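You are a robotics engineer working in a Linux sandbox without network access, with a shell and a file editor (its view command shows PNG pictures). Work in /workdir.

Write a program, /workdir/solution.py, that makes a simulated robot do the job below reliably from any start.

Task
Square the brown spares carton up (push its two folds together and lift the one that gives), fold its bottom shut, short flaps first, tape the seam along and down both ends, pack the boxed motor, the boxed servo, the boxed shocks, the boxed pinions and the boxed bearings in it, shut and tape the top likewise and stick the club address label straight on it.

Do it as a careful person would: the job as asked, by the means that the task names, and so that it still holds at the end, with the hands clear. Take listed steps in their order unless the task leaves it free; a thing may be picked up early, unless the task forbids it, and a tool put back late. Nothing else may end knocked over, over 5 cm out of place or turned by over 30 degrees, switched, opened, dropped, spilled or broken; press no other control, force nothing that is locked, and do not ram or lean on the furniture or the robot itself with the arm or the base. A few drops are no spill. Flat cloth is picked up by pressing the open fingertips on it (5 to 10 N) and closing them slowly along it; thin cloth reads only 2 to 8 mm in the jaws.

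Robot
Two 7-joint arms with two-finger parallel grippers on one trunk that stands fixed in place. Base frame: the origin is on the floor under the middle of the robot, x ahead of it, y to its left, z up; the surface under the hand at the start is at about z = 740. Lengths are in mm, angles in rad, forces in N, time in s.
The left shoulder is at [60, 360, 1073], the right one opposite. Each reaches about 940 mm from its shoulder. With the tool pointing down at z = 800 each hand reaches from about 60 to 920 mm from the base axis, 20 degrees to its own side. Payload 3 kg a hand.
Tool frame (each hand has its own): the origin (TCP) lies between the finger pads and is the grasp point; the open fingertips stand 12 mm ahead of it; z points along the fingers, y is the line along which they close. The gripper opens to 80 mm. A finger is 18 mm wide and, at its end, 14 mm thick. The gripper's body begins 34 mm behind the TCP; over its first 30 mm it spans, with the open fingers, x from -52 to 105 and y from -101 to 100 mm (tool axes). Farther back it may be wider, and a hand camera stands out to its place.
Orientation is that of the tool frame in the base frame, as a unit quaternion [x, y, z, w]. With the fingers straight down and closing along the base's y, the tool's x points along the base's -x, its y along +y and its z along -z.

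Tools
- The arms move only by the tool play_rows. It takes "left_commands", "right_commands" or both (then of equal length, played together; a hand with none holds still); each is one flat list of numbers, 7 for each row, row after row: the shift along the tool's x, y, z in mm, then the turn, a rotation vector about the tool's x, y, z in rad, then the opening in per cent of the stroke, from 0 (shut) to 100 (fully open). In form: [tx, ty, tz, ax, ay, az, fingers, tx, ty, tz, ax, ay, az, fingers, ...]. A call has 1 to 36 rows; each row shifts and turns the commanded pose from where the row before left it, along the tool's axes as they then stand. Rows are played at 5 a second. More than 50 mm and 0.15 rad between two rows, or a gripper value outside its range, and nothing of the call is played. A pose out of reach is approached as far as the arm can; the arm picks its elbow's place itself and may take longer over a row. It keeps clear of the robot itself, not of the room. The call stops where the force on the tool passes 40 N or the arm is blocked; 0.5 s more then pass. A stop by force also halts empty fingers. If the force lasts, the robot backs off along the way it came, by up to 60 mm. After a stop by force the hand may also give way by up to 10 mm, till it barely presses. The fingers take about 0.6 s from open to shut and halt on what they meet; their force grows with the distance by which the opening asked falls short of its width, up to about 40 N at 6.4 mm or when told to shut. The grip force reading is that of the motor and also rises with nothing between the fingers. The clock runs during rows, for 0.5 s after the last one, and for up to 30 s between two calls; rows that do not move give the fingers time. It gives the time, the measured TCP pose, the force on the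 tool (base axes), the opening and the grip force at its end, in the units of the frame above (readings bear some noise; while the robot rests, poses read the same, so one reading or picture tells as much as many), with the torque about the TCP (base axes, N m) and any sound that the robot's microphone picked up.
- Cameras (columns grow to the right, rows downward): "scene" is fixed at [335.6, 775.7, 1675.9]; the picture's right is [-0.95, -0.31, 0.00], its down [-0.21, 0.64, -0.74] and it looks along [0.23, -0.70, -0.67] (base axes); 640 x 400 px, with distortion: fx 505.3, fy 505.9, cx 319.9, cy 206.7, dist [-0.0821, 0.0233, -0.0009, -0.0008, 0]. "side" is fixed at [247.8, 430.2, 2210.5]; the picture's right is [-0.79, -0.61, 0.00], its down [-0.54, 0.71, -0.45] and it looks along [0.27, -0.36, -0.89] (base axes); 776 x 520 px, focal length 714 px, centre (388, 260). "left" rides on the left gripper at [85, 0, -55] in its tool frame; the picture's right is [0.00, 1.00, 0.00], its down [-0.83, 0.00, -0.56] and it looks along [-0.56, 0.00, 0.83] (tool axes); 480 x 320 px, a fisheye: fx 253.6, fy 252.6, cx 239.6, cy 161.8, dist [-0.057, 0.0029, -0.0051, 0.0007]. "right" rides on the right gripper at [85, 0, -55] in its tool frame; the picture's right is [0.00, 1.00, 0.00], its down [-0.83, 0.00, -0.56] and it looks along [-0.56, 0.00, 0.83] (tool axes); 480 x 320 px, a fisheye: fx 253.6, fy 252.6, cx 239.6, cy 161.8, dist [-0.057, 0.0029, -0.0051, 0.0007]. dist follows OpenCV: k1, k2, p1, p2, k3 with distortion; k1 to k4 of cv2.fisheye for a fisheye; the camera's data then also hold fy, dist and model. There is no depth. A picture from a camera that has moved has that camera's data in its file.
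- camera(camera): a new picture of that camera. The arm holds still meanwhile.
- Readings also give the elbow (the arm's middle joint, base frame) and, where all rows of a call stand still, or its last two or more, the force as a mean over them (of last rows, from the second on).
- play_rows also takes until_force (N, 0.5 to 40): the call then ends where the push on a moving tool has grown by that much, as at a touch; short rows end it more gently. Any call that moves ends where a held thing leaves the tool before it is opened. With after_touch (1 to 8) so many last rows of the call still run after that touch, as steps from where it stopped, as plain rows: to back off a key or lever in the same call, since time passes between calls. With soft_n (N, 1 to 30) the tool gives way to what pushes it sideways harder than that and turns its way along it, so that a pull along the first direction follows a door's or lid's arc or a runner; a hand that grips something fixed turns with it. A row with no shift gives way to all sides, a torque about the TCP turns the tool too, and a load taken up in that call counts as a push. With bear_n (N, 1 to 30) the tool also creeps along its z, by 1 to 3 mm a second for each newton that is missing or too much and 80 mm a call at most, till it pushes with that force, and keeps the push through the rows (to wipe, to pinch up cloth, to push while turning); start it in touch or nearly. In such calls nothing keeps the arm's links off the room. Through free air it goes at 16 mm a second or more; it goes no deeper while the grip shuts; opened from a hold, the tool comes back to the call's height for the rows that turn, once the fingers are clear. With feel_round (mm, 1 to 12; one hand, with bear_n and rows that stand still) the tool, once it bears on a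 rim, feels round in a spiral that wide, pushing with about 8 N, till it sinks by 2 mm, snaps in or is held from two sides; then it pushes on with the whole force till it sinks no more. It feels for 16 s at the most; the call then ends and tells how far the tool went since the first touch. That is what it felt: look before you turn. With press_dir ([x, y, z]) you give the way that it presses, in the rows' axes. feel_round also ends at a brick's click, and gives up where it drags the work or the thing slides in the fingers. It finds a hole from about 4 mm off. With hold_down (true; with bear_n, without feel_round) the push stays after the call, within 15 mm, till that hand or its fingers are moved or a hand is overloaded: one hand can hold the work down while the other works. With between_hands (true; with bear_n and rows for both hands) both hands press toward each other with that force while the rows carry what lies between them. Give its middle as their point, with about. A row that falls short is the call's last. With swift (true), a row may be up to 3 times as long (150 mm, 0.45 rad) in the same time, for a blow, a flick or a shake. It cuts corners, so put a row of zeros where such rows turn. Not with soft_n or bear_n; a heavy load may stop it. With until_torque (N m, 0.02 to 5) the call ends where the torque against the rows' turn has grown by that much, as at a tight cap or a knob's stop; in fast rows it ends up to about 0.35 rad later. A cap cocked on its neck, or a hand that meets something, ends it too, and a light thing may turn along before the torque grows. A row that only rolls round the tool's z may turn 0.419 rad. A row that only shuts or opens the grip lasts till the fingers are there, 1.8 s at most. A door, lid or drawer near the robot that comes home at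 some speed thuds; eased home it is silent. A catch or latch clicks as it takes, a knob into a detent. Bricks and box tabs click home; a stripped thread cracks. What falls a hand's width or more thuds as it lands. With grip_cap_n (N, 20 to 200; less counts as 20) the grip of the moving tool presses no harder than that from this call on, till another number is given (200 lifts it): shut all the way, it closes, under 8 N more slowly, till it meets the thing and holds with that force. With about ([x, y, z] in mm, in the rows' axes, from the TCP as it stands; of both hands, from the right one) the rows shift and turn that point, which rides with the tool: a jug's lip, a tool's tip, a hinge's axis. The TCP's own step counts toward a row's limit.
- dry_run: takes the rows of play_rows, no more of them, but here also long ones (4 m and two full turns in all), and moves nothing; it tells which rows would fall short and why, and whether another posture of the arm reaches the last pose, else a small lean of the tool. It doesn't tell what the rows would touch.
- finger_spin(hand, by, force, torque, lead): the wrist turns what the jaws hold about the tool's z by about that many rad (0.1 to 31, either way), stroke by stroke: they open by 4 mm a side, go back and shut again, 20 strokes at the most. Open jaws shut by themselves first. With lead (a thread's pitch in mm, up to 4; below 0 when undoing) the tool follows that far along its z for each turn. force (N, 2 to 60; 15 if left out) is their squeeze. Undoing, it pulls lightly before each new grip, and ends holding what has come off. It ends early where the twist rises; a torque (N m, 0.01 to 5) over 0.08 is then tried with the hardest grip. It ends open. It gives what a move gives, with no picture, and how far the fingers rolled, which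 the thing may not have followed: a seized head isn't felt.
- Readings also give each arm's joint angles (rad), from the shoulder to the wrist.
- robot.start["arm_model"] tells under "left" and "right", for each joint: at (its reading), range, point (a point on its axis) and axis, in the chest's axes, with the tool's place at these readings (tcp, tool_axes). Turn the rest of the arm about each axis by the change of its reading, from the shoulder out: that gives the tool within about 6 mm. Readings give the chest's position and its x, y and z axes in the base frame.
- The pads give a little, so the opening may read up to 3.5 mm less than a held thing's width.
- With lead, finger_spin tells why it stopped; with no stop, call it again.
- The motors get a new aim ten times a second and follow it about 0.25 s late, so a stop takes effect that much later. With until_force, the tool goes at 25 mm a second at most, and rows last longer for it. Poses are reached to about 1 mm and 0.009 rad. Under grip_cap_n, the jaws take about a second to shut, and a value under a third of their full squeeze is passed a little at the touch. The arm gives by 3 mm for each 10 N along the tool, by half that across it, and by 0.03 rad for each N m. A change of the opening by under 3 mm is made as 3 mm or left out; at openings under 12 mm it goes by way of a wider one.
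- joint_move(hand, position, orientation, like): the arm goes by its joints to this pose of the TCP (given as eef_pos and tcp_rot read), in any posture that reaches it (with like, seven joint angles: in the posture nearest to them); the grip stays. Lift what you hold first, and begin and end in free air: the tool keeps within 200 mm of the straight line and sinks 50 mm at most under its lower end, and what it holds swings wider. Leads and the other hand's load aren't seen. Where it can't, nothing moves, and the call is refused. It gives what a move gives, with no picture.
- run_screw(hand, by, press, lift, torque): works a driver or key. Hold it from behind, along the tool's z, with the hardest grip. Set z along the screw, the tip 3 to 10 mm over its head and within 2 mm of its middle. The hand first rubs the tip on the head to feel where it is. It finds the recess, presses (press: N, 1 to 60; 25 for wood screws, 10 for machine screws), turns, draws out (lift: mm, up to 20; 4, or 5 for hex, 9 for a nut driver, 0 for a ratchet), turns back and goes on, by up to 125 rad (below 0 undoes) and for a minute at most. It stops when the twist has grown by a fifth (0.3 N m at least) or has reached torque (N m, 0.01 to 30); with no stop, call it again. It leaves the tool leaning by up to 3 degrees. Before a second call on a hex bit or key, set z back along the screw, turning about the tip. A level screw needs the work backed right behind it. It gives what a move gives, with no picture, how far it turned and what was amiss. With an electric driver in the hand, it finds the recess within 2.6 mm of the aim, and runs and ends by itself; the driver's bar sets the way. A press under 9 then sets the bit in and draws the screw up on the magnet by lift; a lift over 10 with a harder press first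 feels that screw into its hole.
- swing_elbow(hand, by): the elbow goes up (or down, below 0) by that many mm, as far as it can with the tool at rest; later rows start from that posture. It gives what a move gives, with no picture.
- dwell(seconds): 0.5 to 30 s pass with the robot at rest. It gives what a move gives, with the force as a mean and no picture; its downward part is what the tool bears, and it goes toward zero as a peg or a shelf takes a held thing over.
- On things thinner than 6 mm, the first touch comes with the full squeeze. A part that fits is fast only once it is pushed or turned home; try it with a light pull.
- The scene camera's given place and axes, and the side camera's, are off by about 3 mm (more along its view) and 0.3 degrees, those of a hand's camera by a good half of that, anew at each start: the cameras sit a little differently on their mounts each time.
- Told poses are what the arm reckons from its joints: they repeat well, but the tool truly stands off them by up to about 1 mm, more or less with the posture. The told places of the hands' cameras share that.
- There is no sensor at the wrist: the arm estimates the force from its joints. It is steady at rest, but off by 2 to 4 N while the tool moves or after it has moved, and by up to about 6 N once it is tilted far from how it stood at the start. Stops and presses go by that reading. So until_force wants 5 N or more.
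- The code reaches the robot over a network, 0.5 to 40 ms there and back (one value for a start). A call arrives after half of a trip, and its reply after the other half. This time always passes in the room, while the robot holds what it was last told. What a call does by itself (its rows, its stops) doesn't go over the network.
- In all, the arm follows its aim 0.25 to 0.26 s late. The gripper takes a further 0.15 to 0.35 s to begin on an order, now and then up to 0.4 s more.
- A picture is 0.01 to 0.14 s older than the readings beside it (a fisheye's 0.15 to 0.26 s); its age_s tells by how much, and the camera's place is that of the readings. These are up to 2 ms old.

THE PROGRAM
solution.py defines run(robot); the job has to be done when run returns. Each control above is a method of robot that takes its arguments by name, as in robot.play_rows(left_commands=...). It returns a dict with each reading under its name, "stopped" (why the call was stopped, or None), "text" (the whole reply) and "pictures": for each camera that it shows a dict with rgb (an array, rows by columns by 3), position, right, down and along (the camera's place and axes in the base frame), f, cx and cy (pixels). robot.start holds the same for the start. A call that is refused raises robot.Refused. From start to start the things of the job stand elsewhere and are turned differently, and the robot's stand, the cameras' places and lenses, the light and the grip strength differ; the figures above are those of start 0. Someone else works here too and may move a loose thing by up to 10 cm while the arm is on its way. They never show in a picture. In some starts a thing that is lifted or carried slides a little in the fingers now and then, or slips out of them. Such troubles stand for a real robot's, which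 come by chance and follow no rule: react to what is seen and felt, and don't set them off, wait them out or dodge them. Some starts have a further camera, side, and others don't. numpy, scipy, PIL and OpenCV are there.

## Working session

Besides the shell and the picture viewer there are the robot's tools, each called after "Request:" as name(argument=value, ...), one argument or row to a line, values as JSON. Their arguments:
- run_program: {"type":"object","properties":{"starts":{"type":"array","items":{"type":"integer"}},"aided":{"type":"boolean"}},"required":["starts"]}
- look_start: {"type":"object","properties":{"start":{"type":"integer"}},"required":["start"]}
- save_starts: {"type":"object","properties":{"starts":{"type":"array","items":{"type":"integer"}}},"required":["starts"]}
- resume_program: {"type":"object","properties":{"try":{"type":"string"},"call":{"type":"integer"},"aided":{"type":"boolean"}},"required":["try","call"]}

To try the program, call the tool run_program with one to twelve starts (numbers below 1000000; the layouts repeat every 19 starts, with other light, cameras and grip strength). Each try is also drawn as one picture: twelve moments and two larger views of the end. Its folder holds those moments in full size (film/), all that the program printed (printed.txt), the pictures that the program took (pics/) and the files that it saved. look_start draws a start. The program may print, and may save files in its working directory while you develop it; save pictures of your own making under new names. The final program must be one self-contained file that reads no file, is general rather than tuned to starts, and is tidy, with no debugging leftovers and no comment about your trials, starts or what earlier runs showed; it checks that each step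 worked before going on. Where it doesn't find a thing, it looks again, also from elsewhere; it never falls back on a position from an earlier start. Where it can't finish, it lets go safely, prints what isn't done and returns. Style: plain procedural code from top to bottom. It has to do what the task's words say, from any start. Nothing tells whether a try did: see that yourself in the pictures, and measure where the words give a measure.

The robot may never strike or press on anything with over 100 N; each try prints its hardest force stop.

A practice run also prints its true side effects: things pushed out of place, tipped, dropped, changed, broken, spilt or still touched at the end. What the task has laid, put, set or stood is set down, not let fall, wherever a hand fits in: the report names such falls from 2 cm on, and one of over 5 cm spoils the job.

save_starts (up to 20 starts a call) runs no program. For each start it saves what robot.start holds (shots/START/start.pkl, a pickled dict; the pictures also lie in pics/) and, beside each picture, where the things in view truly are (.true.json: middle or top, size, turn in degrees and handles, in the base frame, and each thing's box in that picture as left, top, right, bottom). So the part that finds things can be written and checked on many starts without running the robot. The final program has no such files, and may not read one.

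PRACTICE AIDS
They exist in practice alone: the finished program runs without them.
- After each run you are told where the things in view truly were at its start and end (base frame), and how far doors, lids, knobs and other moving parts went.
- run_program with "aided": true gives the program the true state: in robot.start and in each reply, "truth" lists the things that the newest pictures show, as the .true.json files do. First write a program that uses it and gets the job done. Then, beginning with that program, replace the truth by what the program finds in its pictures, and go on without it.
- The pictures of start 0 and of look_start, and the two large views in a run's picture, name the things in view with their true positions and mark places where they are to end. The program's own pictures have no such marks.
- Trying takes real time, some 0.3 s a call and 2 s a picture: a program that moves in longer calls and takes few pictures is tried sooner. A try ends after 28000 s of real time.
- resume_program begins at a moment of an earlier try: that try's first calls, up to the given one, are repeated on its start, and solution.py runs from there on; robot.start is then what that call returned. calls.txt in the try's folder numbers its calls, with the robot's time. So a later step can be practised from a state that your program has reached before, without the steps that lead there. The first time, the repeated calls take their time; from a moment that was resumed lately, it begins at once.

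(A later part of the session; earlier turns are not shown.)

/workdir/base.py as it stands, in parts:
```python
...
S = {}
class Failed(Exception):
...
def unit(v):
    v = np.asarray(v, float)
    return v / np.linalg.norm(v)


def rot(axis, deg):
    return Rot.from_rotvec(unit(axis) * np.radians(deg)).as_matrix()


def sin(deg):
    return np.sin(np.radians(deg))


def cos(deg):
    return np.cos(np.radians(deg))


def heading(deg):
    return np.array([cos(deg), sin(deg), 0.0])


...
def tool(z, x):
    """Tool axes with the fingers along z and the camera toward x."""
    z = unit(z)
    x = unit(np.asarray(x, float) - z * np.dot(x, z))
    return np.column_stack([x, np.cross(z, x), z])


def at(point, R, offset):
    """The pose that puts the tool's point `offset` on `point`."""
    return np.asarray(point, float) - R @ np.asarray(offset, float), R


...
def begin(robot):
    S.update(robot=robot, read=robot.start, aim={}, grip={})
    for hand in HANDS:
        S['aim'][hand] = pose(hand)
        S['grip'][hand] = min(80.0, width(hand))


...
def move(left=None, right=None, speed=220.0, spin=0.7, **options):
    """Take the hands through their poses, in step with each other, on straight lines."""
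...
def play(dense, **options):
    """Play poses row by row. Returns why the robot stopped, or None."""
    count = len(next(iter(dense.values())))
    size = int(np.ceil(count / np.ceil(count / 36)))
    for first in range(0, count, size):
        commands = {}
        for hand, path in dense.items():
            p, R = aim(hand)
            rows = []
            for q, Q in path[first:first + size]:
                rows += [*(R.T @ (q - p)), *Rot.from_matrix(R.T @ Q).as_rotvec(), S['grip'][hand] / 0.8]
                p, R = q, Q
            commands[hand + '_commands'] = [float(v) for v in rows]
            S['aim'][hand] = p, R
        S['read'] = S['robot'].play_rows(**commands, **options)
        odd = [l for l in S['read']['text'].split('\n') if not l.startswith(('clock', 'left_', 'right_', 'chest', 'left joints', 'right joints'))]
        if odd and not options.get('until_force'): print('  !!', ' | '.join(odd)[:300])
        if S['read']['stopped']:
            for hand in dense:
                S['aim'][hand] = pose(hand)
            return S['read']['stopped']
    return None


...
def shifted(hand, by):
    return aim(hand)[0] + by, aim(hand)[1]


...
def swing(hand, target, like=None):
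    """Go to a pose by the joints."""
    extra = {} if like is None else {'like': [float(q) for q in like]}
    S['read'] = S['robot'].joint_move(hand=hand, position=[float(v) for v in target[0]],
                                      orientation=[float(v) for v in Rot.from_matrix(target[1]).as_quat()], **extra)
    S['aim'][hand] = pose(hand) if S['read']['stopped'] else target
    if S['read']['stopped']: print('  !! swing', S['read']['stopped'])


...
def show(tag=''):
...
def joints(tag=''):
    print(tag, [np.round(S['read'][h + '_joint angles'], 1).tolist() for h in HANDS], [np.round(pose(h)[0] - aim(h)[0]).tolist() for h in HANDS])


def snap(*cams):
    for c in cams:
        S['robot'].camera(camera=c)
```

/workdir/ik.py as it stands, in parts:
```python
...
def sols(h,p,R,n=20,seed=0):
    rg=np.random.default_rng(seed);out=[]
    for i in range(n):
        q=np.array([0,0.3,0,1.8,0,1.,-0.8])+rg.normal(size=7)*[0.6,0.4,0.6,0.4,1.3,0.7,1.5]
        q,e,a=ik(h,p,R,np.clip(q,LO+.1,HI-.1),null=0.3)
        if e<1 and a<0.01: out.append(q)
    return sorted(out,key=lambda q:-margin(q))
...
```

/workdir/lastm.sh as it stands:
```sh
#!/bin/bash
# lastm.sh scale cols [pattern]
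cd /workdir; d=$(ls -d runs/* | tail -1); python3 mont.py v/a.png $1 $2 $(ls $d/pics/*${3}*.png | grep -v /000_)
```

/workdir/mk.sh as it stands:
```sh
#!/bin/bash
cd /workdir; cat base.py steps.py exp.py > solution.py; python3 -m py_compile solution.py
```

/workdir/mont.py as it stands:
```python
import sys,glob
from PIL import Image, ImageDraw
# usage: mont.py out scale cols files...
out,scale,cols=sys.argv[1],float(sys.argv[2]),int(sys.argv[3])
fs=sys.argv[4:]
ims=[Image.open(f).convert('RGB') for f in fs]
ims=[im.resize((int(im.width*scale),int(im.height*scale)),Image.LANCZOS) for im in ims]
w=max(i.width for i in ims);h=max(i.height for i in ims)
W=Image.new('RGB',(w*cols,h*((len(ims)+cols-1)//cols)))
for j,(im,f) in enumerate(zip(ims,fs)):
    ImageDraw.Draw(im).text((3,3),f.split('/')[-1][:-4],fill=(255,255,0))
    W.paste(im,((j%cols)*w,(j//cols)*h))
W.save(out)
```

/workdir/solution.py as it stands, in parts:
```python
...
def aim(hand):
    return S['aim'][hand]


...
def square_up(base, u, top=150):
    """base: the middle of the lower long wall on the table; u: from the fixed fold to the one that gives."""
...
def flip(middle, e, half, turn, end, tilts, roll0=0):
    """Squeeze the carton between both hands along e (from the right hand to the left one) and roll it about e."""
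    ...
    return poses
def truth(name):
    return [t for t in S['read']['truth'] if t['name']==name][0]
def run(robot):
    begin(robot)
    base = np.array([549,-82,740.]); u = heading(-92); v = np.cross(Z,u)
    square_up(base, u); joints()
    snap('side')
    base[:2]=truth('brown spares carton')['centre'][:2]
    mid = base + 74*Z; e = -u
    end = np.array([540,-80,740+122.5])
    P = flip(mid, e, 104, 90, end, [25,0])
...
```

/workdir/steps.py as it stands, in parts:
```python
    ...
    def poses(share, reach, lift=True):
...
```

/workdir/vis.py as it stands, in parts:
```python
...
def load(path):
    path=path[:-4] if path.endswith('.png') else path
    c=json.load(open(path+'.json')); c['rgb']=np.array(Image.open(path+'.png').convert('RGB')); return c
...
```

Request:
run_program(
  starts=[8],
  aided=true,
)

```text
start 8: the program ran to its end; ended at 40 s after 22 calls; force stops 2, the hardest at 59 N; side effects: none; picture: runs/015_start8/film.png
truly, at the start (base frame, mm): brown spares carton middle [549.0, -82.0, 742.0], turned -92.0 degrees; boxed motor middle [483.0, 188.0, 760.0], turned 128.0 degrees; brown spares carton inside top [504.0, -81.0, 813.0], turned -92.0 degrees; boxed servo middle [605.0, 142.0, 753.0], turned -39.0 degrees; boxed shocks middle [710.0, 103.0, 751.0], turned 34.0 degrees; boxed pinions middle [419.0, 65.0, 750.0], turned -47.0 degrees; boxed bearings middle [762.0, -72.0, 752.0], turned -163.0 degrees; club address label middle [848.0, 153.0, 815.0], turned -89.0 degrees; brown spares carton back top flap middle [630.0, -225.0, 751.0], turned to 0.0 degrees (shut 90.0, open 0.0); brown spares carton right top flap middle [625.0, -255.0, 744.0], turned to -0.0 degrees (shut 90.0, open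 0.0); brown spares carton back wall middle [544.0, -222.0, 751.0], turned to 178.0 degrees (shut 90.0, open 0.0); brown spares carton right wall middle [543.0, -253.0, 744.0], turned to 2.0 degrees (shut 90.0, open 0.0); red tape gun middle [674.0, -398.0, 769.0], turned 10.0 degrees; brown spares carton front top flap middle [635.0, -85.0, 742.0], turned to 0.0 degrees (shut 90.0, open 0.0); brown spares carton back bottom flap middle [458.0, -219.0, 751.0], turned to 0.0 degrees (shut 90.0, open 0.0); brown spares carton left top flap middle [632.0, -55.0, 748.0], turned to 0.0 degrees (shut 90.0, open 0.0)
truly, at the end (base frame, mm): brown spares carton middle [466.0, -77.0, 861.0], turned -91.0 degrees; boxed motor middle [483.0, 188.0, 760.0], turned 128.0 degrees; brown spares carton inside top [538.0, -79.0, 906.0], turned -91.0 degrees; boxed servo middle [605.0, 142.0, 753.0], turned -39.0 degrees; boxed shocks middle [710.0, 103.0, 751.0], turned 34.0 degrees; boxed pinions middle [419.0, 65.0, 750.0], turned -47.0 degrees; boxed bearings middle [762.0, -72.0, 752.0], turned -163.0 degrees; club address label middle [848.0, 153.0, 815.0], turned -89.0 degrees; brown spares carton left wall middle [540.0, 22.0, 861.0], turned to 88.7 degrees (shut 90.0, open 0.0); brown spares carton right wall middle [536.0, -182.0, 861.0], turned to 88.7 degrees (shut 90.0, open 0.0); brown spares carton left bottom flap middle [540.0, 22.0, 944.0], turned to 0.0 degrees (shut 90.0, open 0.0); brown spares carton right bottom flap middle [536.0, -182.0, 944.0], turned to -0.0 degrees (shut 90.0, open 0.0); brown spares carton right top flap middle [536.0, -182.0, 779.0], turned to -0.0 degrees (shut 90.0, open 0.0); brown spares carton left top flap middle [540.0, 22.0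, 779.0], turned to -0.0 degrees (shut 90.0, open 0.0); brown spares carton back wall middle [610.0, -83.0, 861.0], turned to 91.3 degrees (shut 90.0, open 0.0); brown spares carton back bottom flap middle [610.0, -83.0, 948.0], turned to 0.0 degrees (shut 90.0, open 0.0)
truly, parts that move: brown spares carton back top flap turns from 90 (shut) to 0 (open) degrees: 0 at the start, 0 to 0 on the way, 0 at the end; brown spares carton right top flap turns from 90 (shut) to 0 (open) degrees: -0 at the start, -0 to -0 on the way, -0 at the end; brown spares carton back wall turns from 90 (shut) to 0 (open) degrees: 178 at the start, 45 to 178 on the way, 91.3 at the end; brown spares carton right wall turns from 90 (shut) to 0 (open) degrees: 2 at the start, 2 to 135 on the way, 88.7 at the end; brown spares carton front top flap turns from 90 (shut) to 0 (open) degrees: 0 at the start, 0 to 0.2 on the way, 0.2 at the end; brown spares carton back bottom flap turns from 90 (shut) to 0 (open) degrees: 0 at the start, 0 to 0 on the way, 0 at the end; brown spares carton left top flap turns from 90 (shut) to 0 (open) degrees: 0 at the start, 0 to 0 on the way, -0 at the end; brown spares carton left wall turns from 90 (shut) to 0 (open) degrees: 2 at the start, 2 to 135 on the way, 88.7 at the end
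 ltf=0 lw=89 rbf=0 rtf=0 rw=89 | L [0 7 0] R [ 1 -9  0]
 [[-0.4, 0.8, 0.7, 2.1, 1.5, 1.1, 1.9], [-0.2, 0.6, 0.1, 2.2, 1.5, 1.5, 1.9]] [[-1.0, 3.0, -0.0], [0.0, -4.0, -1.0]]
  !! stops so far: 2, the hardest at 59 N
down C[468, -78, 864] y-91 t91 I[541, -79, 907] y-91 Kbf=0 Kw=91 lbf=0 ltf=0 lw=89 rbf=0 rtf=0 rw=89 | L [0 8 2] R [-1 -9  3]
  !! stops so far: 2, the hardest at 59 N
off C[466, -77, 861] y-91 t90 I[538, -79, 906] y-91 Kbf=0 Kw=91 lbf=0 ltf=0 lw=89 rbf=0 rtf=0 rw=89 | L [0 0 2] R [ 0  2 -1]
{'name': 'brown spares carton', 'centre': [466.0, -77.0, 861.0], 'size': [200.0, 101.0, 4.0], 'yaw': -91.0, 'tilt': 90, 'foot_top_z': [811.0, 912.0]}
{'name': 'brown spares carton inside', 'top': [538.0, -79.0, 906.0], 'size': [188.0, 128.0], 'yaw': -91.0}
{'name': 'brown spares carton left wall', 'centre': [540.0, 22.0, 861.0], 'moves': 'turns', 'axis': [0.0, 0.0, 1.0], 'pivot': [610.0, 17.0, 861.0], 'now': 88.7, 'shut_open': [90.0, 0.0]}
{'name': 'brown spares carton right wall', 'centre': [536.0, -182.0, 861.0], 'moves': 'turns', 'axis': [0.0, 0.0, 1.0], 'pivot': [466.0, -177.0, 861.0], 'now': 88.7, 'shut_open': [90.0, 0.0]}
{'name': 'brown spares carton left bottom flap', 'centre': [540.0, 22.0, 944.0], 'handles': [[562.0, 21.0, 971.0]], 'moves': 'turns', 'axis': [1.0, -0.04, 0.0], 'pivot': [540.0, 22.0, 908.0], 'now': 0.0, 'shut_open': [90.0, 0.0]}
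{'name': 'brown spares carton right bottom flap', 'centre': [536.0, -182.0, 944.0], 'handles': [[514.0, -181.0, 971.0]], 'moves': 'turns', 'axis': [-1.0, 0.04, 0.0], 'pivot': [536.0, -182.0, 908.0], 'now': -0.0, 'shut_open': [90.0, 0.0]}
{'name': 'brown spares carton right top flap', 'centre': [536.0, -182.0, 779.0], 'handles': [[536.0, -182.0, 752.0]], 'moves': 'turns', 'axis': [1.0, -0.04, 0.0], 'pivot': [536.0, -182.0, 815.0], 'now': -0.0, 'shut_open': [90.0, 0.0]}
{'name': 'brown spares carton left top flap', 'centre': [540.0, 22.0, 779.0], 'handles': [[540.0, 22.0, 752.0]], 'moves': 'turns', 'axis': [-1.0, 0.04, 0.0], 'pivot': [540.0, 22.0, 815.0], 'now': -0.0, 'shut_open': [90.0, 0.0]}
{'name': 'brown spares carton back wall', 'centre': [610.0, -83.0, 861.0], 'moves': 'turns', 'axis': [0.0, 0.0, 1.0], 'pivot': [606.0, -183.0, 861.0], 'now': 91.3, 'shut_open': [90.0, 0.0]}
{'name': 'brown spares carton back bottom flap', 'centre': [610.0, -83.0, 948.0], 'handles': [[609.0, -115.0, 975.0]], 'moves': 'turns', 'axis': [-0.02, -1.0, 0.0], 'pivot': [610.0, -83.0, 912.0], 'now': 0.0, 'shut_open': [90.0, 0.0]}
```

```bash
cd /workdir; head -22 runs/015_start8/printed.txt | cut -c1-220; cat runs/015_start8/calls.txt | cut -c1-120; ./lastm.sh 0.6 2 side
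```

```text
squeezed C[549, -82, 742] y-92 t0 I[505, -81, 813] y-92 Ktf=0 Kw=178 lbf=0 ltf=0 lw=2 rbf=0 rtf=0 rw=2 | L [-1 13  3] R [  0 -15   0]
20 C[550, -83, 742] y-92 t0 I[505, -81, 813] y-92 Ktf=0 Kw=160 lbf=0 ltf=0 lw=20 rbf=0 rtf=0 rw=20 | L [ 1 10  2] R [  0 -12   1]
100 C[550, -80, 742] y-92 t0 I[505, -78, 813] y-92 Ktf=0 Kw=81 lbf=0 ltf=0 lw=99 rbf=0 rtf=0 rw=99 | L [ 0 -1  0] R [-5  1 22]
free C[550, -80, 742] y-92 t0 I[505, -78, 813] y-92 Kbf=0 Ktf=0 Kw=81 lw=99 rbf=0 rtf=0 rw=99 | L [-1  0  2] R [-4  1 21]
130 C[549, -86, 742] y-92 t0 I[504, -85, 813] y-92 Kbf=0 Ktf=0 Kw=48 fbf=0 ftf=0 rbf=0 rtf=0 rw=132 | L [0 0 1] R [1 1 4]
  !! stops so far: 1, the hardest at 52 N | stopped in row 4 (right hand): the force on the tool passed its limit at 52 N (the readings are from after the stop); the commanded pose is now the measured one
160 C[554, -72, 742] y-92 t0 I[509, -71, 813] y-92 Kbf=0 Ktf=0 Kw=45 fbf=0 ftf=0 rbf=0 rtf=0 rw=135 | L [-1  0  1] R [0 2 3]
  !! stops so far: 2, the hardest at 59 N | stopped in row 3 (right hand): the force on the tool passed its limit at 59 N (the readings are from after the stop); the commanded pose is now the measured one
120 C[555, -70, 742] y-92 t0 I[511, -68, 813] y-92 Kbf=0 Ktf=0 Kw=45 ftf=0 lw=135 rbf=0 rtf=0 rw=135 | L [ 0 -1  0] R [0 0 6]
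  !! stops so far: 2, the hardest at 59 N
90 C[547, -92, 742] y-91 t0 I[502, -91, 813] y-91 Kbf=0 Ktf=0 Kw=85 rbf=0 rtf=0 rw=95 | L [-1  0  1] R [1 2 4]
  !! stops so far: 2, the hardest at 59 N
done C[546, -92, 742] y-92 t0 I[502, -91, 813] y-92 Kbf=0 Ktf=0 Kw=96 rbf=0 rtf=0 rw=84 | L [-1 -1  1] R [ 0  1 -2]
 [[-0.6, 0.4, 0.9, 2.4, 0.3, 0.5, -1.7], [-0.0, 0.1, 0.3, 2.4, 0.2, 0.6, -1.4]] [[-0.0, -1.0, 0.0], [-1.0, -1.0, -1.0]]
  !! stops so far: 2, the hardest at 59 N
 [[-0.4, 0.4, 0.7, 2.2, 1.4, 0.8, 0.7], [-0.2, 0.2, 0.1, 2.4, 1.3, 1.2, 0.6]] [[-1.0, -1.0, 0.0], [-1.0, -0.0, -1.0]]
  !! stops so far: 2, the hardest at 59 N
 [[-0.3, 0.7, 0.7, 2.1, 1.4, 0.7, 0.5], [-0.2, 0.5, 0.1, 2.3, 1.3, 1.1, 0.4]] [[-1.0, -0.0, 1.0], [0.0, -1.0, -0.0]]
  !! stops so far: 2, the hardest at 59 N
grip C[547, -84, 742] y-92 t0 I[502, -82, 814] y-92 Kbf=0 Kw=97 lbf=0 ltf=0 lw=83 rbf=0 rtf=0 rw=83 | L [0 6 3] R [ 0 -9 -1]
  !! stops so far: 2, the hardest at 59 N
turned C[468, -78, 878] y-91 t92 I[541, -79, 921] y-91 Kbf=0 Kw=91 lbf=0 ltf=0 lw=89 rbf=0 rtf=0 rw=89 | L [0 7 0] R [ 1 -9  0]
1 3.0 s play_rows
2 4.5 s play_rows
3 6.0 s play_rows
4 8.7 s play_rows
5 13.7 s play_rows
6 14.8 s play_rows
7 16.3 s play_rows
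8 18.0 s play_rows
9 19.3 s play_rows
10 20.4 s play_rows
11 23.9 s play_rows
12 25.2 s play_rows
13 25.2 s camera
14 30.4 s play_rows
15 32.1 s play_rows
16 32.1 s camera
17 33.6 s play_rows
18 38.0 s play_rows
19 38.0 s camera
20 39.1 s play_rows
21 40.2 s play_rows
22 40.2 s camera
```

View /workdir/v/a.png

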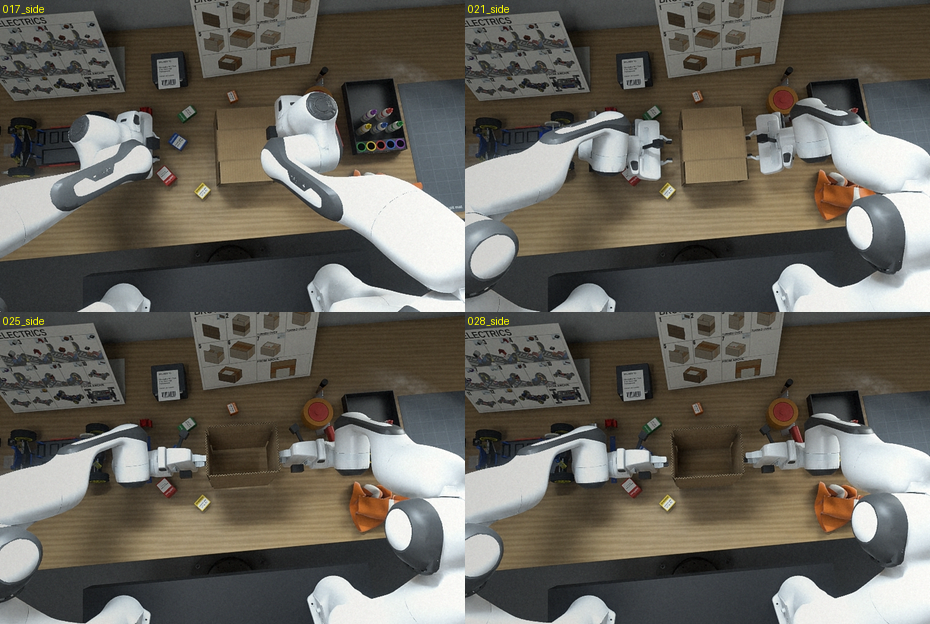

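```bash
cd /workdir
python3 - <<'E'
s=open('base.py').read()
s=s.replace("if odd and not options.get('until_force'): print('  !!', ' | '.join(odd)[:300])","odd = [l for l in odd if not l.startswith('stops so far')]\n        if odd and not options.get('until_force'): print('  !!', ' | '.join(odd)[:200])")
s+='''

def truth(name):
    return [t for t in S['read']['truth'] if t['name'] == name][0]


def box_now():
    t = truth('brown spares carton inside')
    return np.array([*t['top'][:2], 0.0]), t['yaw']
'''
open('base.py','w').write(s)
s=open('steps.py').read()
s=s.replace("top=150","top=132")
s+='''

def pusher(hinge, out, lean, reach, up):
    """Fingertips `reach` outside a hinge and `up` above it, the hand leaning outward."""
    R = tool(-Z * cos(lean) - out * sin(lean), out)
    return at(hinge + reach * out + up * Z, R, [0, 0, 12])


def on_flap(hinge, out, lean, angle, radius, face=1):
    """Fingertips on a flap that is folded inward by `angle`; face 1 is its outside, -1 its inside."""
    off = face * ((4 if face > 0 else 0) + 9 * abs(cos(angle + lean)))
    return pusher(hinge, out, lean, -radius * sin(angle) + off * cos(angle), radius * cos(angle) + off * sin(angle))


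def both(make, outs, rows, **options):
    return move(*[[make(o, *r) for r in rows] for o in outs], **options)


def spread_long(top, b):
    outs = (b, -b)
    S['grip'].update(left=80, right=80)
    free = lambda o, reach, up: pusher(top + 70 * o, o, 18, reach, up)
    flap = lambda o, angle, r: on_flap(top + 70 * o, o, 18, angle, r, -1)
    both(free, outs, [(-24, 100)]); joints()
    both(free, outs, [(-24, 50)], speed=80); show('in')
    both(flap, outs, [(a, 55) for a in range(-15, -96, -10)], speed=60); show('95'); snap('side')
    both(flap, outs, [(a, 55) for a in range(-85, -24, 10)], speed=80); show('25')
    both(free, outs, [(5, 110)], speed=120); show('out')


def fold_short(top, a, most=130):
    outs = (a, -a)
    S['grip'].update(left=60, right=60)
    free = lambda o, reach, up: pusher(top + 100 * o - 4 * Z, o, 12, reach, up)
    flap = lambda o, angle, r: on_flap(top + 100 * o - 4 * Z, o, 12, angle, r)
    both(free, outs, [(30, 100)]); joints()
    both(free, outs, [(28, 52)], speed=80); show('in')
    radius = lambda t: np.interp(t, [0, 70, 130], [52, 45, 32])
    both(flap, outs, [(t, radius(t)) for t in range(0, 91, 10)], speed=60); show('90')
    both(flap, outs, [(t, radius(t)) for t in range(90, most + 1, 10)], speed=40); show('most'); snap('side')
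    both(flap, outs, [(t, radius(t)) for t in range(most, 59, -10)], speed=50); show('60')
    both(free, outs, [(0, 110)], speed=120); show('out')
'''
open('steps.py','w').write(s)
E
cat > exp.py <<'E'
def run(robot):
    begin(robot)
    c = np.array([538,-79.5,912.]); a = heading(89); b = np.cross(a,Z)
    move(shifted('left',60*a+40*Z),shifted('right',-60*a+40*Z))
    # left far, right near
    move(pusher(c+160*a+30*b,a,18,0,130),pusher(c-160*a-30*b,-a,18,0,130)); joints()
    move(pusher(c+100*a+100*b,b,18,0,130),pusher(c-100*a-100*b,-b,18,0,130)); joints()
    spread_long(c,b)
    move(pusher(c+100*a+100*b,unit(a+b),18,0,130),pusher(c-100*a-100*b,-unit(a+b),18,0,130)); joints()
    fold_short(c,a)
    snap('side')
E
./mk.sh
```

```text
(no output)
```

Request:
resume_program(
  try="015_start8",
  call=21,
  aided=true,
)

```text
start 8: the program ran to its end; ended at 59 s after 18 calls; force stops 3, the hardest at 59 N; side effects: none; picture: runs/016_start8/film.png
truly, at the start (base frame, mm): brown spares carton middle [549.0, -82.0, 742.0], turned -92.0 degrees; boxed motor middle [483.0, 188.0, 760.0], turned 128.0 degrees; brown spares carton inside top [504.0, -81.0, 813.0], turned -92.0 degrees; boxed servo middle [605.0, 142.0, 753.0], turned -39.0 degrees; boxed shocks middle [710.0, 103.0, 751.0], turned 34.0 degrees; boxed pinions middle [419.0, 65.0, 750.0], turned -47.0 degrees; boxed bearings middle [762.0, -72.0, 752.0], turned -163.0 degrees; club address label middle [848.0, 153.0, 815.0], turned -89.0 degrees; brown spares carton back top flap middle [630.0, -225.0, 751.0], turned to 0.0 degrees (shut 90.0, open 0.0); brown spares carton right top flap middle [625.0, -255.0, 744.0], turned to -0.0 degrees (shut 90.0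, open 0.0); brown spares carton back wall middle [544.0, -222.0, 751.0], turned to 178.0 degrees (shut 90.0, open 0.0); brown spares carton right wall middle [543.0, -253.0, 744.0], turned to 2.0 degrees (shut 90.0, open 0.0); red tape gun middle [674.0, -398.0, 769.0], turned 10.0 degrees; brown spares carton front top flap middle [635.0, -85.0, 742.0], turned to 0.0 degrees (shut 90.0, open 0.0); brown spares carton back bottom flap middle [458.0, -219.0, 751.0], turned to 0.0 degrees (shut 90.0, open 0.0); brown spares carton left top flap middle [632.0, -55.0, 748.0], turned to 0.0 degrees (shut 90.0, open 0.0)
truly, at the end (base frame, mm): brown spares carton middle [466.0, -77.0, 861.0], turned -91.0 degrees; boxed motor middle [483.0, 188.0, 760.0], turned 128.0 degrees; brown spares carton inside top [538.0, -79.0, 906.0], turned -91.0 degrees; boxed servo middle [605.0, 142.0, 753.0], turned -39.0 degrees; boxed shocks middle [710.0, 103.0, 751.0], turned 34.0 degrees; boxed pinions middle [419.0, 65.0, 750.0], turned -47.0 degrees; boxed bearings middle [762.0, -72.0, 752.0], turned -163.0 degrees; club address label middle [848.0, 153.0, 815.0], turned -89.0 degrees; brown spares carton right wall middle [536.0, -182.0, 861.0], turned to 88.7 degrees (shut 90.0, open 0.0); brown spares carton left bottom flap middle [540.0, 22.0, 944.0], turned to 0.0 degrees (shut 90.0, open 0.0); brown spares carton right bottom flap middle [536.0, -182.0, 944.0], turned to -0.0 degrees (shut 90.0, open 0.0); brown spares carton right top flap middle [536.0, -182.0, 779.0], turned to -0.0 degrees (shut 90.0, open 0.0); brown spares carton left wall middle [540.0, 22.0, 861.0], turned to 88.7 degrees (shut 90.0, open 0.0); brown spares carton front bottom flap middle [466.0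, -77.0, 948.0], turned to 0.2 degrees (shut 90.0, open 0.0); brown spares carton front top flap middle [466.0, -77.0, 775.0], turned to 0.2 degrees (shut 90.0, open 0.0); orange towel middle [357.0, -559.0, 760.0], its own corners [[372.0, -566.0, 743.0], [447.0, -494.0, 743.0], [394.0, -485.0, 775.0], [380.0, -713.0, 759.0]], 29% lying open
truly, parts that move: brown spares carton back top flap turns from 90 (shut) to 0 (open) degrees: 0 at the start, 0 to 0 on the way, 0 at the end; brown spares carton right top flap turns from 90 (shut) to 0 (open) degrees: -0 at the start, -0 to -0 on the way, -0 at the end; brown spares carton back wall turns from 90 (shut) to 0 (open) degrees: 178 at the start, 45 to 178 on the way, 91.3 at the end; brown spares carton right wall turns from 90 (shut) to 0 (open) degrees: 2 at the start, 2 to 135 on the way, 88.7 at the end; brown spares carton front top flap turns from 90 (shut) to 0 (open) degrees: 0 at the start, 0 to 0.2 on the way, 0.2 at the end; brown spares carton back bottom flap turns from 90 (shut) to 0 (open) degrees: 0 at the start, 0 to 0 on the way, 0 at the end; brown spares carton left top flap turns from 90 (shut) to 0 (open) degrees: 0 at the start, 0 to 0 on the way, -0 at the end; brown spares carton left wall turns from 90 (shut) to 0 (open) degrees: 2 at the start, 2 to 135 on the way, 88.7 at the end
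ached as far as the arm can: row 1 (row 1: joint 7 at its end (1 is at the shoulder); short by 8.0 mm and 0.122 rad)
 [[-0.3, 0.4, 0.5, 2.3, 1.6, 1.2, 2.0], [0.0, 0.4, -0.3, 2.3, 1.5, 1.6, 2.1]] [[-102.0, 93.0, -133.0], [99.0, -97.0, -139.0]]
  !! stopped in row 3 (right hand): the force on the tool passed its limit at 40 N (the readings are from after the stop); the commanded pose is now the measured one
 [[-1.0, 0.6, 1.4, 2.4, 1.5, 0.8, 2.1], [0.0, 0.6, -0.2, 2.4, 1.5, 1.6, 1.9]] [[0.0, 0.0, 0.0], [0.0, 0.0, 0.0]]
  !! left hand out of reach, approached as far as the arm can: row 1 (row 1: joint 7 at its end (1 is at the shoulder); short by 6.0 mm and 0.052 rad)
in C[466, -77, 861] y-91 t90 I[538, -79, 906] y-91 Kbf=0 fbf=0 ftf=0 lbf=0 lw=89 rbf=0 rtf=0 rw=89 | L [1 1 2] R [ 0 -1 -2]
  !! left hand out of reach, approached as far as the arm can: row 1 (row 1: joint 7 at its end (1 is at the shoulder); short by 9.0 mm and 0.0 rad)
95 C[466, -77, 861] y-91 t90 I[538, -79, 906] y-91 Kbf=0 fbf=0 ftf=0 lbf=0 lw=89 rbf=0 rtf=0 rw=89 | L [0 0 0] R [-1 -1 -2]
25 C[466, -77, 861] y-91 t90 I[538, -79, 906] y-91 Kbf=0 fbf=0 ftf=0 lbf=0 lw=89 rbf=0 rtf=0 rw=89 | L [-1  0  2] R [ 1 -1 -2]
out C[466, -77, 861] y-91 t90 I[538, -79, 906] y-91 fbf=0 ftf=0 lbf=0 lw=89 rbf=0 rtf=0 rw=89 | L [ 0 -1  1] R [ 0  0 -1]
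  !! left hand out of reach, approached as far as the arm can: row 1 (row 1: joint 7 at its end (1 is at the shoulder); short by 14.0 mm and 0.105 rad)
 [[-0.9, -0.2, 1.0, 2.7, 1.6, 1.6, 2.1], [-0.1, 0.3, -0.4, 2.6, 1.3, 1.6, 1.8]] [[-218.0, 133.0, -53.0], [-23.0, -137.0, -172.0]]
  !! left hand out of reach, approached as far as the arm can: row 1 (row 1: joint 7 at its end (1 is at the shoulder); short by 17.0 mm and 0.122 rad)
 [[-0.8, -0.1, 0.9, 2.7, 1.6, 1.5, 2.1], [-0.0, 0.2, -0.4, 2.7, 1.4, 1.5, 1.7]] [[-116.0, 101.0, -20.0], [-129.0, -95.0, -123.0]]
in C[466, -77, 861] y-91 t90 I[538, -79, 906] y-91 fbf=0 ftf=0 lbf=0 ltf=0 lw=89 rbf=0 rtf=0 rw=89 | L [0 1 2] R [ 0 -2 -2]
90 C[466, -77, 861] y-91 t90 I[538, -79, 906] y-91 Kw=91 fbf=0 ftf=0 lbf=0 lw=89 rbf=0 rtf=0 rw=89 | L [0 0 1] R [ 0 -1 -2]
most C[466, -77, 861] y-91 t90 I[538, -79, 906] y-91 Kw=91 fbf=0 ftf=0 lbf=0 lw=89 rbf=0 rtf=0 rw=89 | L [0 0 1] R [-2 -1 -1]
60 C[466, -77, 861] y-91 t90 I[538, -79, 906] y-91 fbf=0 ftf=0 lbf=0 ltf=0 lw=89 rbf=0 rtf=0 rw=89 | L [0 0 2] R [-1  0 -1]
out C[466, -77, 861] y-91 t90 I[538, -79, 906] y-91 fbf=0 ftf=0 lbf=0 lw=89 rbf=0 rtf=0 rw=89 | L [0 0 1] R [ 0  0 -1]
```

```bash
cd /workdir; python3 - <<'E'
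s=open('base.py').read()
s=s.replace("""        if S['read']['stopped']:
            for hand in dense:""","""        if 'out of reach' in S['read']['text']:
            joints('reach'); raise Failed('out of reach')
        if S['read']['stopped']:
            for hand in dense:""")
s=s.replace("""    extra = {} if like is None else {'like': [float(q) for q in like]}
""","""    extra = {'like': [float(q) for q in (REST if like is None else like)]}
""")
s=s.replace("S = {}\n","REST = [0, 0.3, 0, 2.1, 0, 0.9, -0.8]\nS = {}\n")
open('base.py','w').write(s)
E
cat > exp.py <<'E'
def run(robot):
    begin(robot)
    c = np.array([538,-79.5,912.]); a = heading(89); b = np.cross(a,Z)
    move(shifted('left',60*a+120*Z),shifted('right',-60*a+120*Z))
    # left far, right near
    swing('left',pusher(c+130*a+70*b,b,18,0,150)); joints()
    swing('right',pusher(c-130*a-70*b,-b,18,0,150)); joints()
    spread_long(c,b)
    move(pusher(c+100*a+100*b,unit(a+b),18,0,130),pusher(c-100*a-100*b,-unit(a+b),18,0,130)); joints()
    fold_short(c,a)
    snap('side')
E
./mk.sh
```

```text
(no output)
```

Request:
resume_program(
  try="015_start8",
  call=21,
  aided=true,
)

```text
start 8: the program crashed; ended at 42 s after 1 calls; force stops 0; side effects: none; picture: runs/017_start8/film.png
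truly, at the start (base frame, mm): brown spares carton middle [549.0, -82.0, 742.0], turned -92.0 degrees; boxed motor middle [483.0, 188.0, 760.0], turned 128.0 degrees; brown spares carton inside top [504.0, -81.0, 813.0], turned -92.0 degrees; boxed servo middle [605.0, 142.0, 753.0], turned -39.0 degrees; boxed shocks middle [710.0, 103.0, 751.0], turned 34.0 degrees; boxed pinions middle [419.0, 65.0, 750.0], turned -47.0 degrees; boxed bearings middle [762.0, -72.0, 752.0], turned -163.0 degrees; club address label middle [848.0, 153.0, 815.0], turned -89.0 degrees; brown spares carton back top flap middle [630.0, -225.0, 751.0], turned to 0.0 degrees (shut 90.0, open 0.0); brown spares carton right top flap middle [625.0, -255.0, 744.0], turned to -0.0 degrees (shut 90.0, open 0.0); brown spares carton back wall middle [544.0, -222.0, 751.0], turned to 178.0 degrees (shut 90.0, open 0.0); brown spares carton right wall middle [543.0, -253.0, 744.0], turned to 2.0 degrees (shut 90.0, open 0.0); red tape gun middle [674.0, -398.0, 769.0], turned 10.0 degrees; brown spares carton front top flap middle [635.0, -85.0, 742.0], turned to 0.0 degrees (shut 90.0, open 0.0); brown spares carton back bottom flap middle [458.0, -219.0, 751.0], turned to 0.0 degrees (shut 90.0, open 0.0); brown spares carton left top flap middle [632.0, -55.0, 748.0], turned to 0.0 degrees (shut 90.0, open 0.0)
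truly, at the end (base frame, mm): brown spares carton middle [466.0, -77.0, 861.0], turned -91.0 degrees; boxed motor middle [483.0, 188.0, 760.0], turned 128.0 degrees; brown spares carton inside top [538.0, -79.0, 906.0], turned -91.0 degrees; boxed servo middle [605.0, 142.0, 753.0], turned -39.0 degrees; boxed shocks middle [710.0, 103.0, 751.0], turned 34.0 degrees; boxed pinions middle [419.0, 65.0, 750.0], turned -47.0 degrees; boxed bearings middle [762.0, -72.0, 752.0], turned -163.0 degrees; club address label middle [848.0, 153.0, 815.0], turned -89.0 degrees; brown spares carton left bottom flap middle [540.0, 22.0, 944.0], turned to 0.0 degrees (shut 90.0, open 0.0); brown spares carton right bottom flap middle [536.0, -182.0, 944.0], turned to -0.0 degrees (shut 90.0, open 0.0); brown spares carton left wall middle [540.0, 22.0, 861.0], turned to 88.7 degrees (shut 90.0, open 0.0); brown spares carton right wall middle [536.0, -182.0, 861.0], turned to 88.7 degrees (shut 90.0, open 0.0); brown spares carton front bottom flap middle [466.0, -77.0, 948.0], turned to 0.2 degrees (shut 90.0, open 0.0); brown spares carton back bottom flap middle [610.0, -83.0, 948.0], turned to 0.0 degrees (shut 90.0, open 0.0); brown spares carton left top flap middle [540.0, 22.0, 779.0], turned to -0.0 degrees (shut 90.0, open 0.0); brown spares carton right top flap middle [536.0, -182.0, 779.0], turned to -0.0 degrees (shut 90.0, open 0.0)
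truly, parts that move: brown spares carton back top flap turns from 90 (shut) to 0 (open) degrees: 0 at the start, 0 to 0 on the way, 0 at the end; brown spares carton right top flap turns from 90 (shut) to 0 (open) degrees: -0 at the start, -0 to -0 on the way, -0 at the end; brown spares carton back wall turns from 90 (shut) to 0 (open) degrees: 178 at the start, 91.3 to 178 on the way, 91.3 at the end; brown spares carton right wall turns from 90 (shut) to 0 (open) degrees: 2 at the start, 2 to 88.7 on the way, 88.7 at the end; brown spares carton front top flap turns from 90 (shut) to 0 (open) degrees: 0 at the start, 0 to 0 on the way, 0 at the end; brown spares carton back bottom flap turns from 90 (shut) to 0 (open) degrees: 0 at the start, 0 to 0 on the way, 0 at the end; brown spares carton left top flap turns from 90 (shut) to 0 (open) degrees: 0 at the start, 0 to 0 on the way, -0 at the end; brown spares carton left wall turns from 90 (shut) to 0 (open) degrees: 88.7 at the start, 88.7 to 88.7 on the way, 88.7 at the end
  !! left hand out of reach, approached as far as the arm can: row 4 (row 4: joint 7 at its end (1 is at the shoulder); short by 15.0 mm and 0.017 rad)
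reach [[-0.2, 0.4, 0.3, 2.3, 1.6, 1.5, 2.1], [-0.0, 0.3, -0.3, 2.3, 1.4, 1.8, 2.1]] [[-1.0, -6.0, -13.0], [1.0, -1.0, 1.0]]
Traceback (most recent call last):
  File "solution.py", line 297, in run
    move(shifted('left',60*a+120*Z),shifted('right',-60*a+120*Z))
    ~~~~^^^^^^^^^^^^^^^^^^^^^^^^^^^^^^^^^^^^^^^^^^^^^^^^^^^^^^^^^
  File "solution.py", line 103, in move
    return play(dense, **options)
  File "solution.py", line 125, in play
    joints('reach'); raise Failed('out of reach')
                     ^^^^^^^^^^^^^^^^^^^^^^^^^^^^
<run_path>.Failed: out of reach
```

```bash
cd /workdir; cat > fake.py <<'E'
"""Kinematic dry check of solution.py (no contact)."""
import sys, pickle, runpy, numpy as np, ik, json
from scipy.spatial.transform import Rotation as Rot
class Refused(Exception): pass
class Fake:
    Refused=Refused
    def __init__(s,start):
        s.start=pickle.load(open(f'shots/{start}/start.pkl','rb'))
        s.start['truth']=json.load(open(f'shots/{start}/pics/000_scene.true.json'))
        s.r=dict(s.start); s.q={h:np.array(s.r[h+'_joint angles']) for h in ('left','right')}
        s.aim={h:(np.array(s.r[h+'_eef_pos']),Rot.from_quat(s.r[h+'_tcp_rot']).as_matrix()) for h in s.q}
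        s.n=0; s.t=0
    def out(s):
        for h in s.q:
            s.r[h+'_eef_pos']=list(s.aim[h][0]); s.r[h+'_tcp_rot']=list(Rot.from_matrix(s.aim[h][1]).as_quat()); s.r[h+'_joint angles']=list(s.q[h])
        s.r.update(stopped=None,text='',clock=s.t); s.n+=1; return dict(s.r)
    def play_rows(s,**k):
        for h in s.q:
            if h+'_commands' not in k: continue
            rows=np.reshape(k[h+'_commands'],(-1,7)); assert 1<=len(rows)<=36
            worst=(9,0);miss=0
            for r in rows:
                assert np.linalg.norm(r[:3])<=50 and np.linalg.norm(r[3:6])<=0.15 and 0<=r[6]<=100,r
                p,R=s.aim[h]; s.aim[h]=p+R@r[:3],R@Rot.from_rotvec(r[3:6]).as_matrix()
                s.q[h],e,a=ik.ik(h,*s.aim[h],s.q[h],it=14,null=0.05); miss=max(miss,e+a*100)
                m=np.minimum(s.q[h]-ik.LO,ik.HI-s.q[h]); worst=min(worst,(m.min(),m.argmin()+1))
            s.r[h+'_gripper_width']=rows[-1][6]*.8
            if worst[0]<0.2 or miss>1: print('   [fake] call',s.n+1,h,'margin %.2f J%d'%worst,'miss %.0f'%miss,np.round(s.q[h],1))
        s.t+=len(rows)/5+.5
        return s.out()
    def joint_move(s,hand,position,orientation,like=None):
        p,R=np.array(position),Rot.from_quat(orientation).as_matrix()
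        c=ik.sols(hand,p,R,12)
        if not c: raise Refused('no posture')
        s.q[hand]=min(c,key=lambda q:np.linalg.norm(q-(like or s.q[hand]))); s.aim[hand]=p,R; s.t+=3
        return s.out()
    def dwell(s,seconds): s.t+=seconds; return s.out()
    def camera(s,camera): return {'pictures':s.start['pictures']}
if __name__=='__main__':
    f=Fake(int(sys.argv[1]) if len(sys.argv)>1 else 8)
    g=runpy.run_path('solution.py'); g['run'].__globals__['show']=lambda *a:None
    g['run'](f); print('fake time',f.t,'calls',f.n)
E
cat > exp.py <<'E'
def run(robot):
    begin(robot)
    base = np.array([549,-82,740.]); u = heading(-92); v = np.cross(Z,u)
    square_up(base, u)
    base = base - 0*u
    mid = base + 74*Z; e = -u
    end = np.array([540,-80,740+121.5])
    P = flip(mid, e, 104, 90, end, [25,0], -30)
    def up(ps,d): return [(p+d*Z,R) for p,R in ps]
    S['grip'].update(left=50,right=50)
    move(*up(P(0,145),120)); joints()
    move(*P(0,140),speed=120); joints()
    move(*P(0,99.5),speed=40); show('grip')
    ss=np.linspace(0,1,19)
    path=[up(P(s,99.5),np.interp(s,[0,.3,.6,1],[30,60,50,15])) for s in ss]
    move([p[0] for p in path],[p[1] for p in path],speed=80,spin=.5); show('turned'); joints()
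    move(*P(1,99.5),speed=30); show('down')
    move(*P(1,125),speed=60); show('off')
    c = np.array([540,-80,912.]); a = e; b = np.cross(a,Z)
    move(shifted('left',60*a+120*Z),shifted('right',-60*a+120*Z))
    swing('left',pusher(c+130*a+70*b,b,18,0,150)); joints()
    swing('right',pusher(c-130*a-70*b,-b,18,0,150)); joints()
    spread_long(c,b)
    move(pusher(c+100*a+100*b,unit(a+b),18,0,130),pusher(c-100*a-100*b,-unit(a+b),18,0,130)); joints()
    fold_short(c,a)
    snap('side')
E
./mk.sh; python3 fake.py 8
```

```text
  !! 
  !! 
  !! 
  !! 
  !! 
  !! 
  !! 
  !! 
  !! 
  !! 
  !! 
  !! 
  !! 
 [[-0.6, 0.4, 1.0, 2.3, 1.6, 0.7, -0.0], [-0.2, 0.1, 0.1, 2.5, 1.5, 1.1, 0.0]] [[0.0, 0.0, 0.0], [0.0, 0.0, 0.0]]
  !! 
 [[-0.5, 0.8, 0.8, 2.2, 1.7, 0.6, -0.3], [-0.2, 0.5, 0.1, 2.4, 1.6, 1.1, -0.2]] [[0.0, 0.0, 0.0], [0.0, 0.0, 0.0]]
  !! 
  !! 
 [[-0.5, 0.8, 0.8, 2.1, 1.4, 1.0, 1.4], [-0.3, 0.6, 0.2, 2.2, 1.5, 1.5, 1.4]] [[0.0, 0.0, 0.0], [0.0, 0.0, 0.0]]
  !! 
  !! 
  !! 
 [[0.4, 0.5, 0.1, 1.3, 0.1, 1.6, -2.7], [-0.4, 0.3, 0.1, 2.3, 1.3, 1.7, 1.6]] [[0.0, 0.0, 0.0], [0.0, 0.0, 0.0]]
 [[0.4, 0.5, 0.1, 1.3, 0.1, 1.6, -2.7], [-0.1, -0.6, 0.5, 2.7, 0.2, 0.7, 0.3]] [[0.0, 0.0, 0.0], [0.0, 0.0, 0.0]]
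  !! 
 [[0.5, 0.7, 0.2, 1.2, 0.1, 1.6, -2.5], [-0.2, -0.2, 0.8, 2.4, -0.1, 0.6, 0.7]] [[0.0, 0.0, 0.0], [0.0, 0.0, 0.0]]
  !! 
   [fake] call 24 left margin 0.08 J4 miss 13 [ 0.6  1.4  0.2  0.2 -0.   1.8 -2.6]
  !! 
   [fake] call 25 left margin 0.00 J4 miss 63 [ 0.6  1.4  0.2  0.1 -0.   2.  -2.5]
  !! 
   [fake] call 26 left margin 0.00 J4 miss 55 [ 0.6  1.3  0.2  0.1  0.   2.1 -2.5]
  !! 
   [fake] call 27 left margin 0.00 J2 miss 405 [ 0.3  1.7 -0.3  0.1  0.9  2.5 -1.4]
  !! 
 [[0.3, 1.7, -0.3, 0.1, 0.9, 2.5, -1.4], [0.2, -0.5, 0.2, 2.7, 0.3, 0.7, -0.6]] [[0.0, 0.0, 0.0], [0.0, 0.0, 0.0]]
   [fake] call 28 left margin 0.00 J2 miss 398 [ 0.1  1.7 -0.2  0.1  1.1  2.6 -0.4]
  !! 
 [[0.1, 1.7, -0.2, 0.1, 1.1, 2.6, -0.4], [0.3, -0.1, -0.1, 2.4, 0.3, 0.9, -1.5]] [[0.0, -0.0, 0.0], [0.0, 0.0, 0.0]]
   [fake] call 29 left margin 0.00 J2 miss 366 [ 0.1  1.7 -0.2  0.1  1.   2.6 -0.4]
  !! 
   [fake] call 30 left margin 0.00 J2 miss 346 [ 0.3  1.7 -0.2  0.1  0.8  2.5 -0.4]
  !! 
   [fake] call 31 left margin 0.00 J2 miss 313 [ 0.3  1.7 -0.2  0.1  0.8  2.5 -0.5]
  !! 
   [fake] call 32 left margin 0.00 J2 miss 333 [ 0.3  1.7 -0.2  0.1  0.9  2.5 -0.4]
  !! 
   [fake] call 33 left margin 0.00 J2 miss 386 [ 0.2  1.7 -0.2  0.1  1.   2.6 -0.3]
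  !! 
fake time 63.699999999999996 calls 33
```

```bash
cd /workdir; sed -i "s/odd = \[l for l in odd if not l.startswith('stops so far')\]/odd = [l for l in odd if l and not l.startswith('stops so far')]/" base.py; cat > t.py <<'E'
import numpy as np, ik
exec(open('base.py').read()); exec(open('steps.py').read())
from multiprocessing import Pool
def chain(h,poses):
    best=(-1,0)
    for q in ik.sols(h,*poses[0],6)[:2]:
        w=(9,0)
        for p in poses:
            q,e,a=ik.ik(h,*p,q,it=30,null=.1); m=np.minimum(q-ik.LO,ik.HI-q)
            w=min(w,(m.min() if e<1 and a<.01 else -1,m.argmin()+1))
        best=max(best,w)
    return best
def job(k):
    yaw,cx,cy=k; a=heading(yaw); b=np.cross(a,Z); top=np.array([cx,cy,912.]); o={}
    for h,s in (('left',1),('right',-1)):
        P=flip(np.array([cx,cy,814.]),a,104,90,np.array([cx,cy,862.]),[25,0],-30)
        o['f90'+h[0]]=chain(h,[P(t,100)[s<0] for t in np.linspace(0,1,7)])
        P=flip(np.array([cx,cy,862.]),a,104,180,np.array([cx,cy,800.]),[-15,0,25],-180)
        o['f180'+h[0]]=chain(h,[P(t,100)[s<0] for t in np.linspace(0,1,9)])
        o['sp'+h[0]]=chain(h,[pusher(top-s*70*b,-s*b,l,r,u) for l,r,u in((18,-24,100),(12,30,50),(8,60,0),(12,80,60))])
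        o['sh'+h[0]]=chain(h,[pusher(top+s*100*a,s*a,12,r,u) for r,u in((30,100),(-35,0))])
    def gun(s,dz,psi):
        R=rot(Z,yaw-180)@rot(Y,-(psi+90))@tool(Y,Z); return at(top+s*a+dz*Z,R,[-186,-33,0])
    o['tape']=chain('right',[gun(-116,-60,-125),gun(-116,10,-110),gun(0,16,-90),gun(110,16,-70),gun(116,-60,-35),gun(116,-60,-70)])
    return k,o
for k,o in Pool(8).map(job,[(y,x,c) for y in(90,112,135,180) for x,c in((510,-130),(510,0),(560,-60))]):
    print(k,' '.join('%s %.1f/J%d'%(n,*v) for n,v in o.items()))
E
OMP_NUM_THREADS=1 python3 t.py; nproc
```

```text
(90, 510, -130) f90l 0.8/J5 f180l 0.8/J4 spl 0.9/J4 shl 0.9/J4 f90r 0.6/J4 f180r 0.7/J4 spr 0.9/J7 shr 0.5/J4 tape -1.0/J5
(90, 510, 0) f90l 0.7/J4 f180l 0.7/J4 spl 0.5/J4 shl 0.7/J4 f90r 0.7/J4 f180r 0.7/J4 spr 1.0/J2 shr 0.7/J4 tape 0.2/J5
(90, 560, -60) f90l 0.7/J7 f180l 0.9/J4 spl 0.8/J4 shl 0.9/J4 f90r 0.7/J7 f180r 0.8/J4 spr 0.9/J2 shr 0.8/J4 tape -1.0/J2
(112, 510, -130) f90l 0.0/J5 f180l 0.3/J5 spl 0.8/J2 shl 0.7/J4 f90r 0.6/J7 f180r 0.9/J2 spr 0.6/J7 shr 0.7/J4 tape -1.0/J2
(112, 510, 0) f90l 0.4/J5 f180l 0.4/J4 spl 0.8/J4 shl 0.6/J4 f90r 0.6/J7 f180r 0.9/J2 spr 0.7/J7 shr 0.9/J4 tape -1.0/J2
(112, 560, -60) f90l 0.3/J5 f180l 0.5/J5 spl 0.9/J3 shl 0.8/J4 f90r 0.5/J7 f180r 0.8/J2 spr 0.7/J7 shr 1.0/J4 tape -1.0/J2
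(135, 510, -130) f90l -1.0/J5 f180l -1.0/J0 spl 0.6/J7 shl 0.7/J4 f90r 0.5/J7 f180r 0.6/J2 spr 0.4/J7 shr 0.8/J4 tape -1.0/J2
(135, 510, 0) f90l -1.0/J5 f180l -1.0/J5 spl 0.8/J7 shl 0.5/J4 f90r 0.4/J7 f180r 0.6/J2 spr 0.6/J7 shr 1.0/J4 tape -1.0/J2
(135, 560, -60) f90l -1.0/J0 f180l -1.0/J0 spl 0.7/J7 shl 0.7/J4 f90r 0.3/J7 f180r 0.3/J2 spr 0.5/J7 shr 1.1/J4 tape -1.0/J2
(180, 510, -130) f90l 0.9/J4 f180l -1.0/J2 spl -1.0/J7 shl 0.9/J7 f90r -1.0/J0 f180r -1.0/J0 spr 0.4/J7 shr 0.8/J7 tape -1.0/J4
(180, 510, 0) f90l 0.5/J4 f180l -1.0/J2 spl 0.3/J7 shl 0.6/J4 f90r -1.0/J0 f180r -1.0/J0 spr 0.3/J7 shr 1.0/J7 tape 0.1/J4
(180, 560, -60) f90l 0.7/J4 f180l -1.0/J2 spl -1.0/J7 shl 0.9/J4 f90r -1.0/J0 f180r -1.0/J0 spr 0.2/J7 shr 0.9/J7 tape 0.1/J4
2
```

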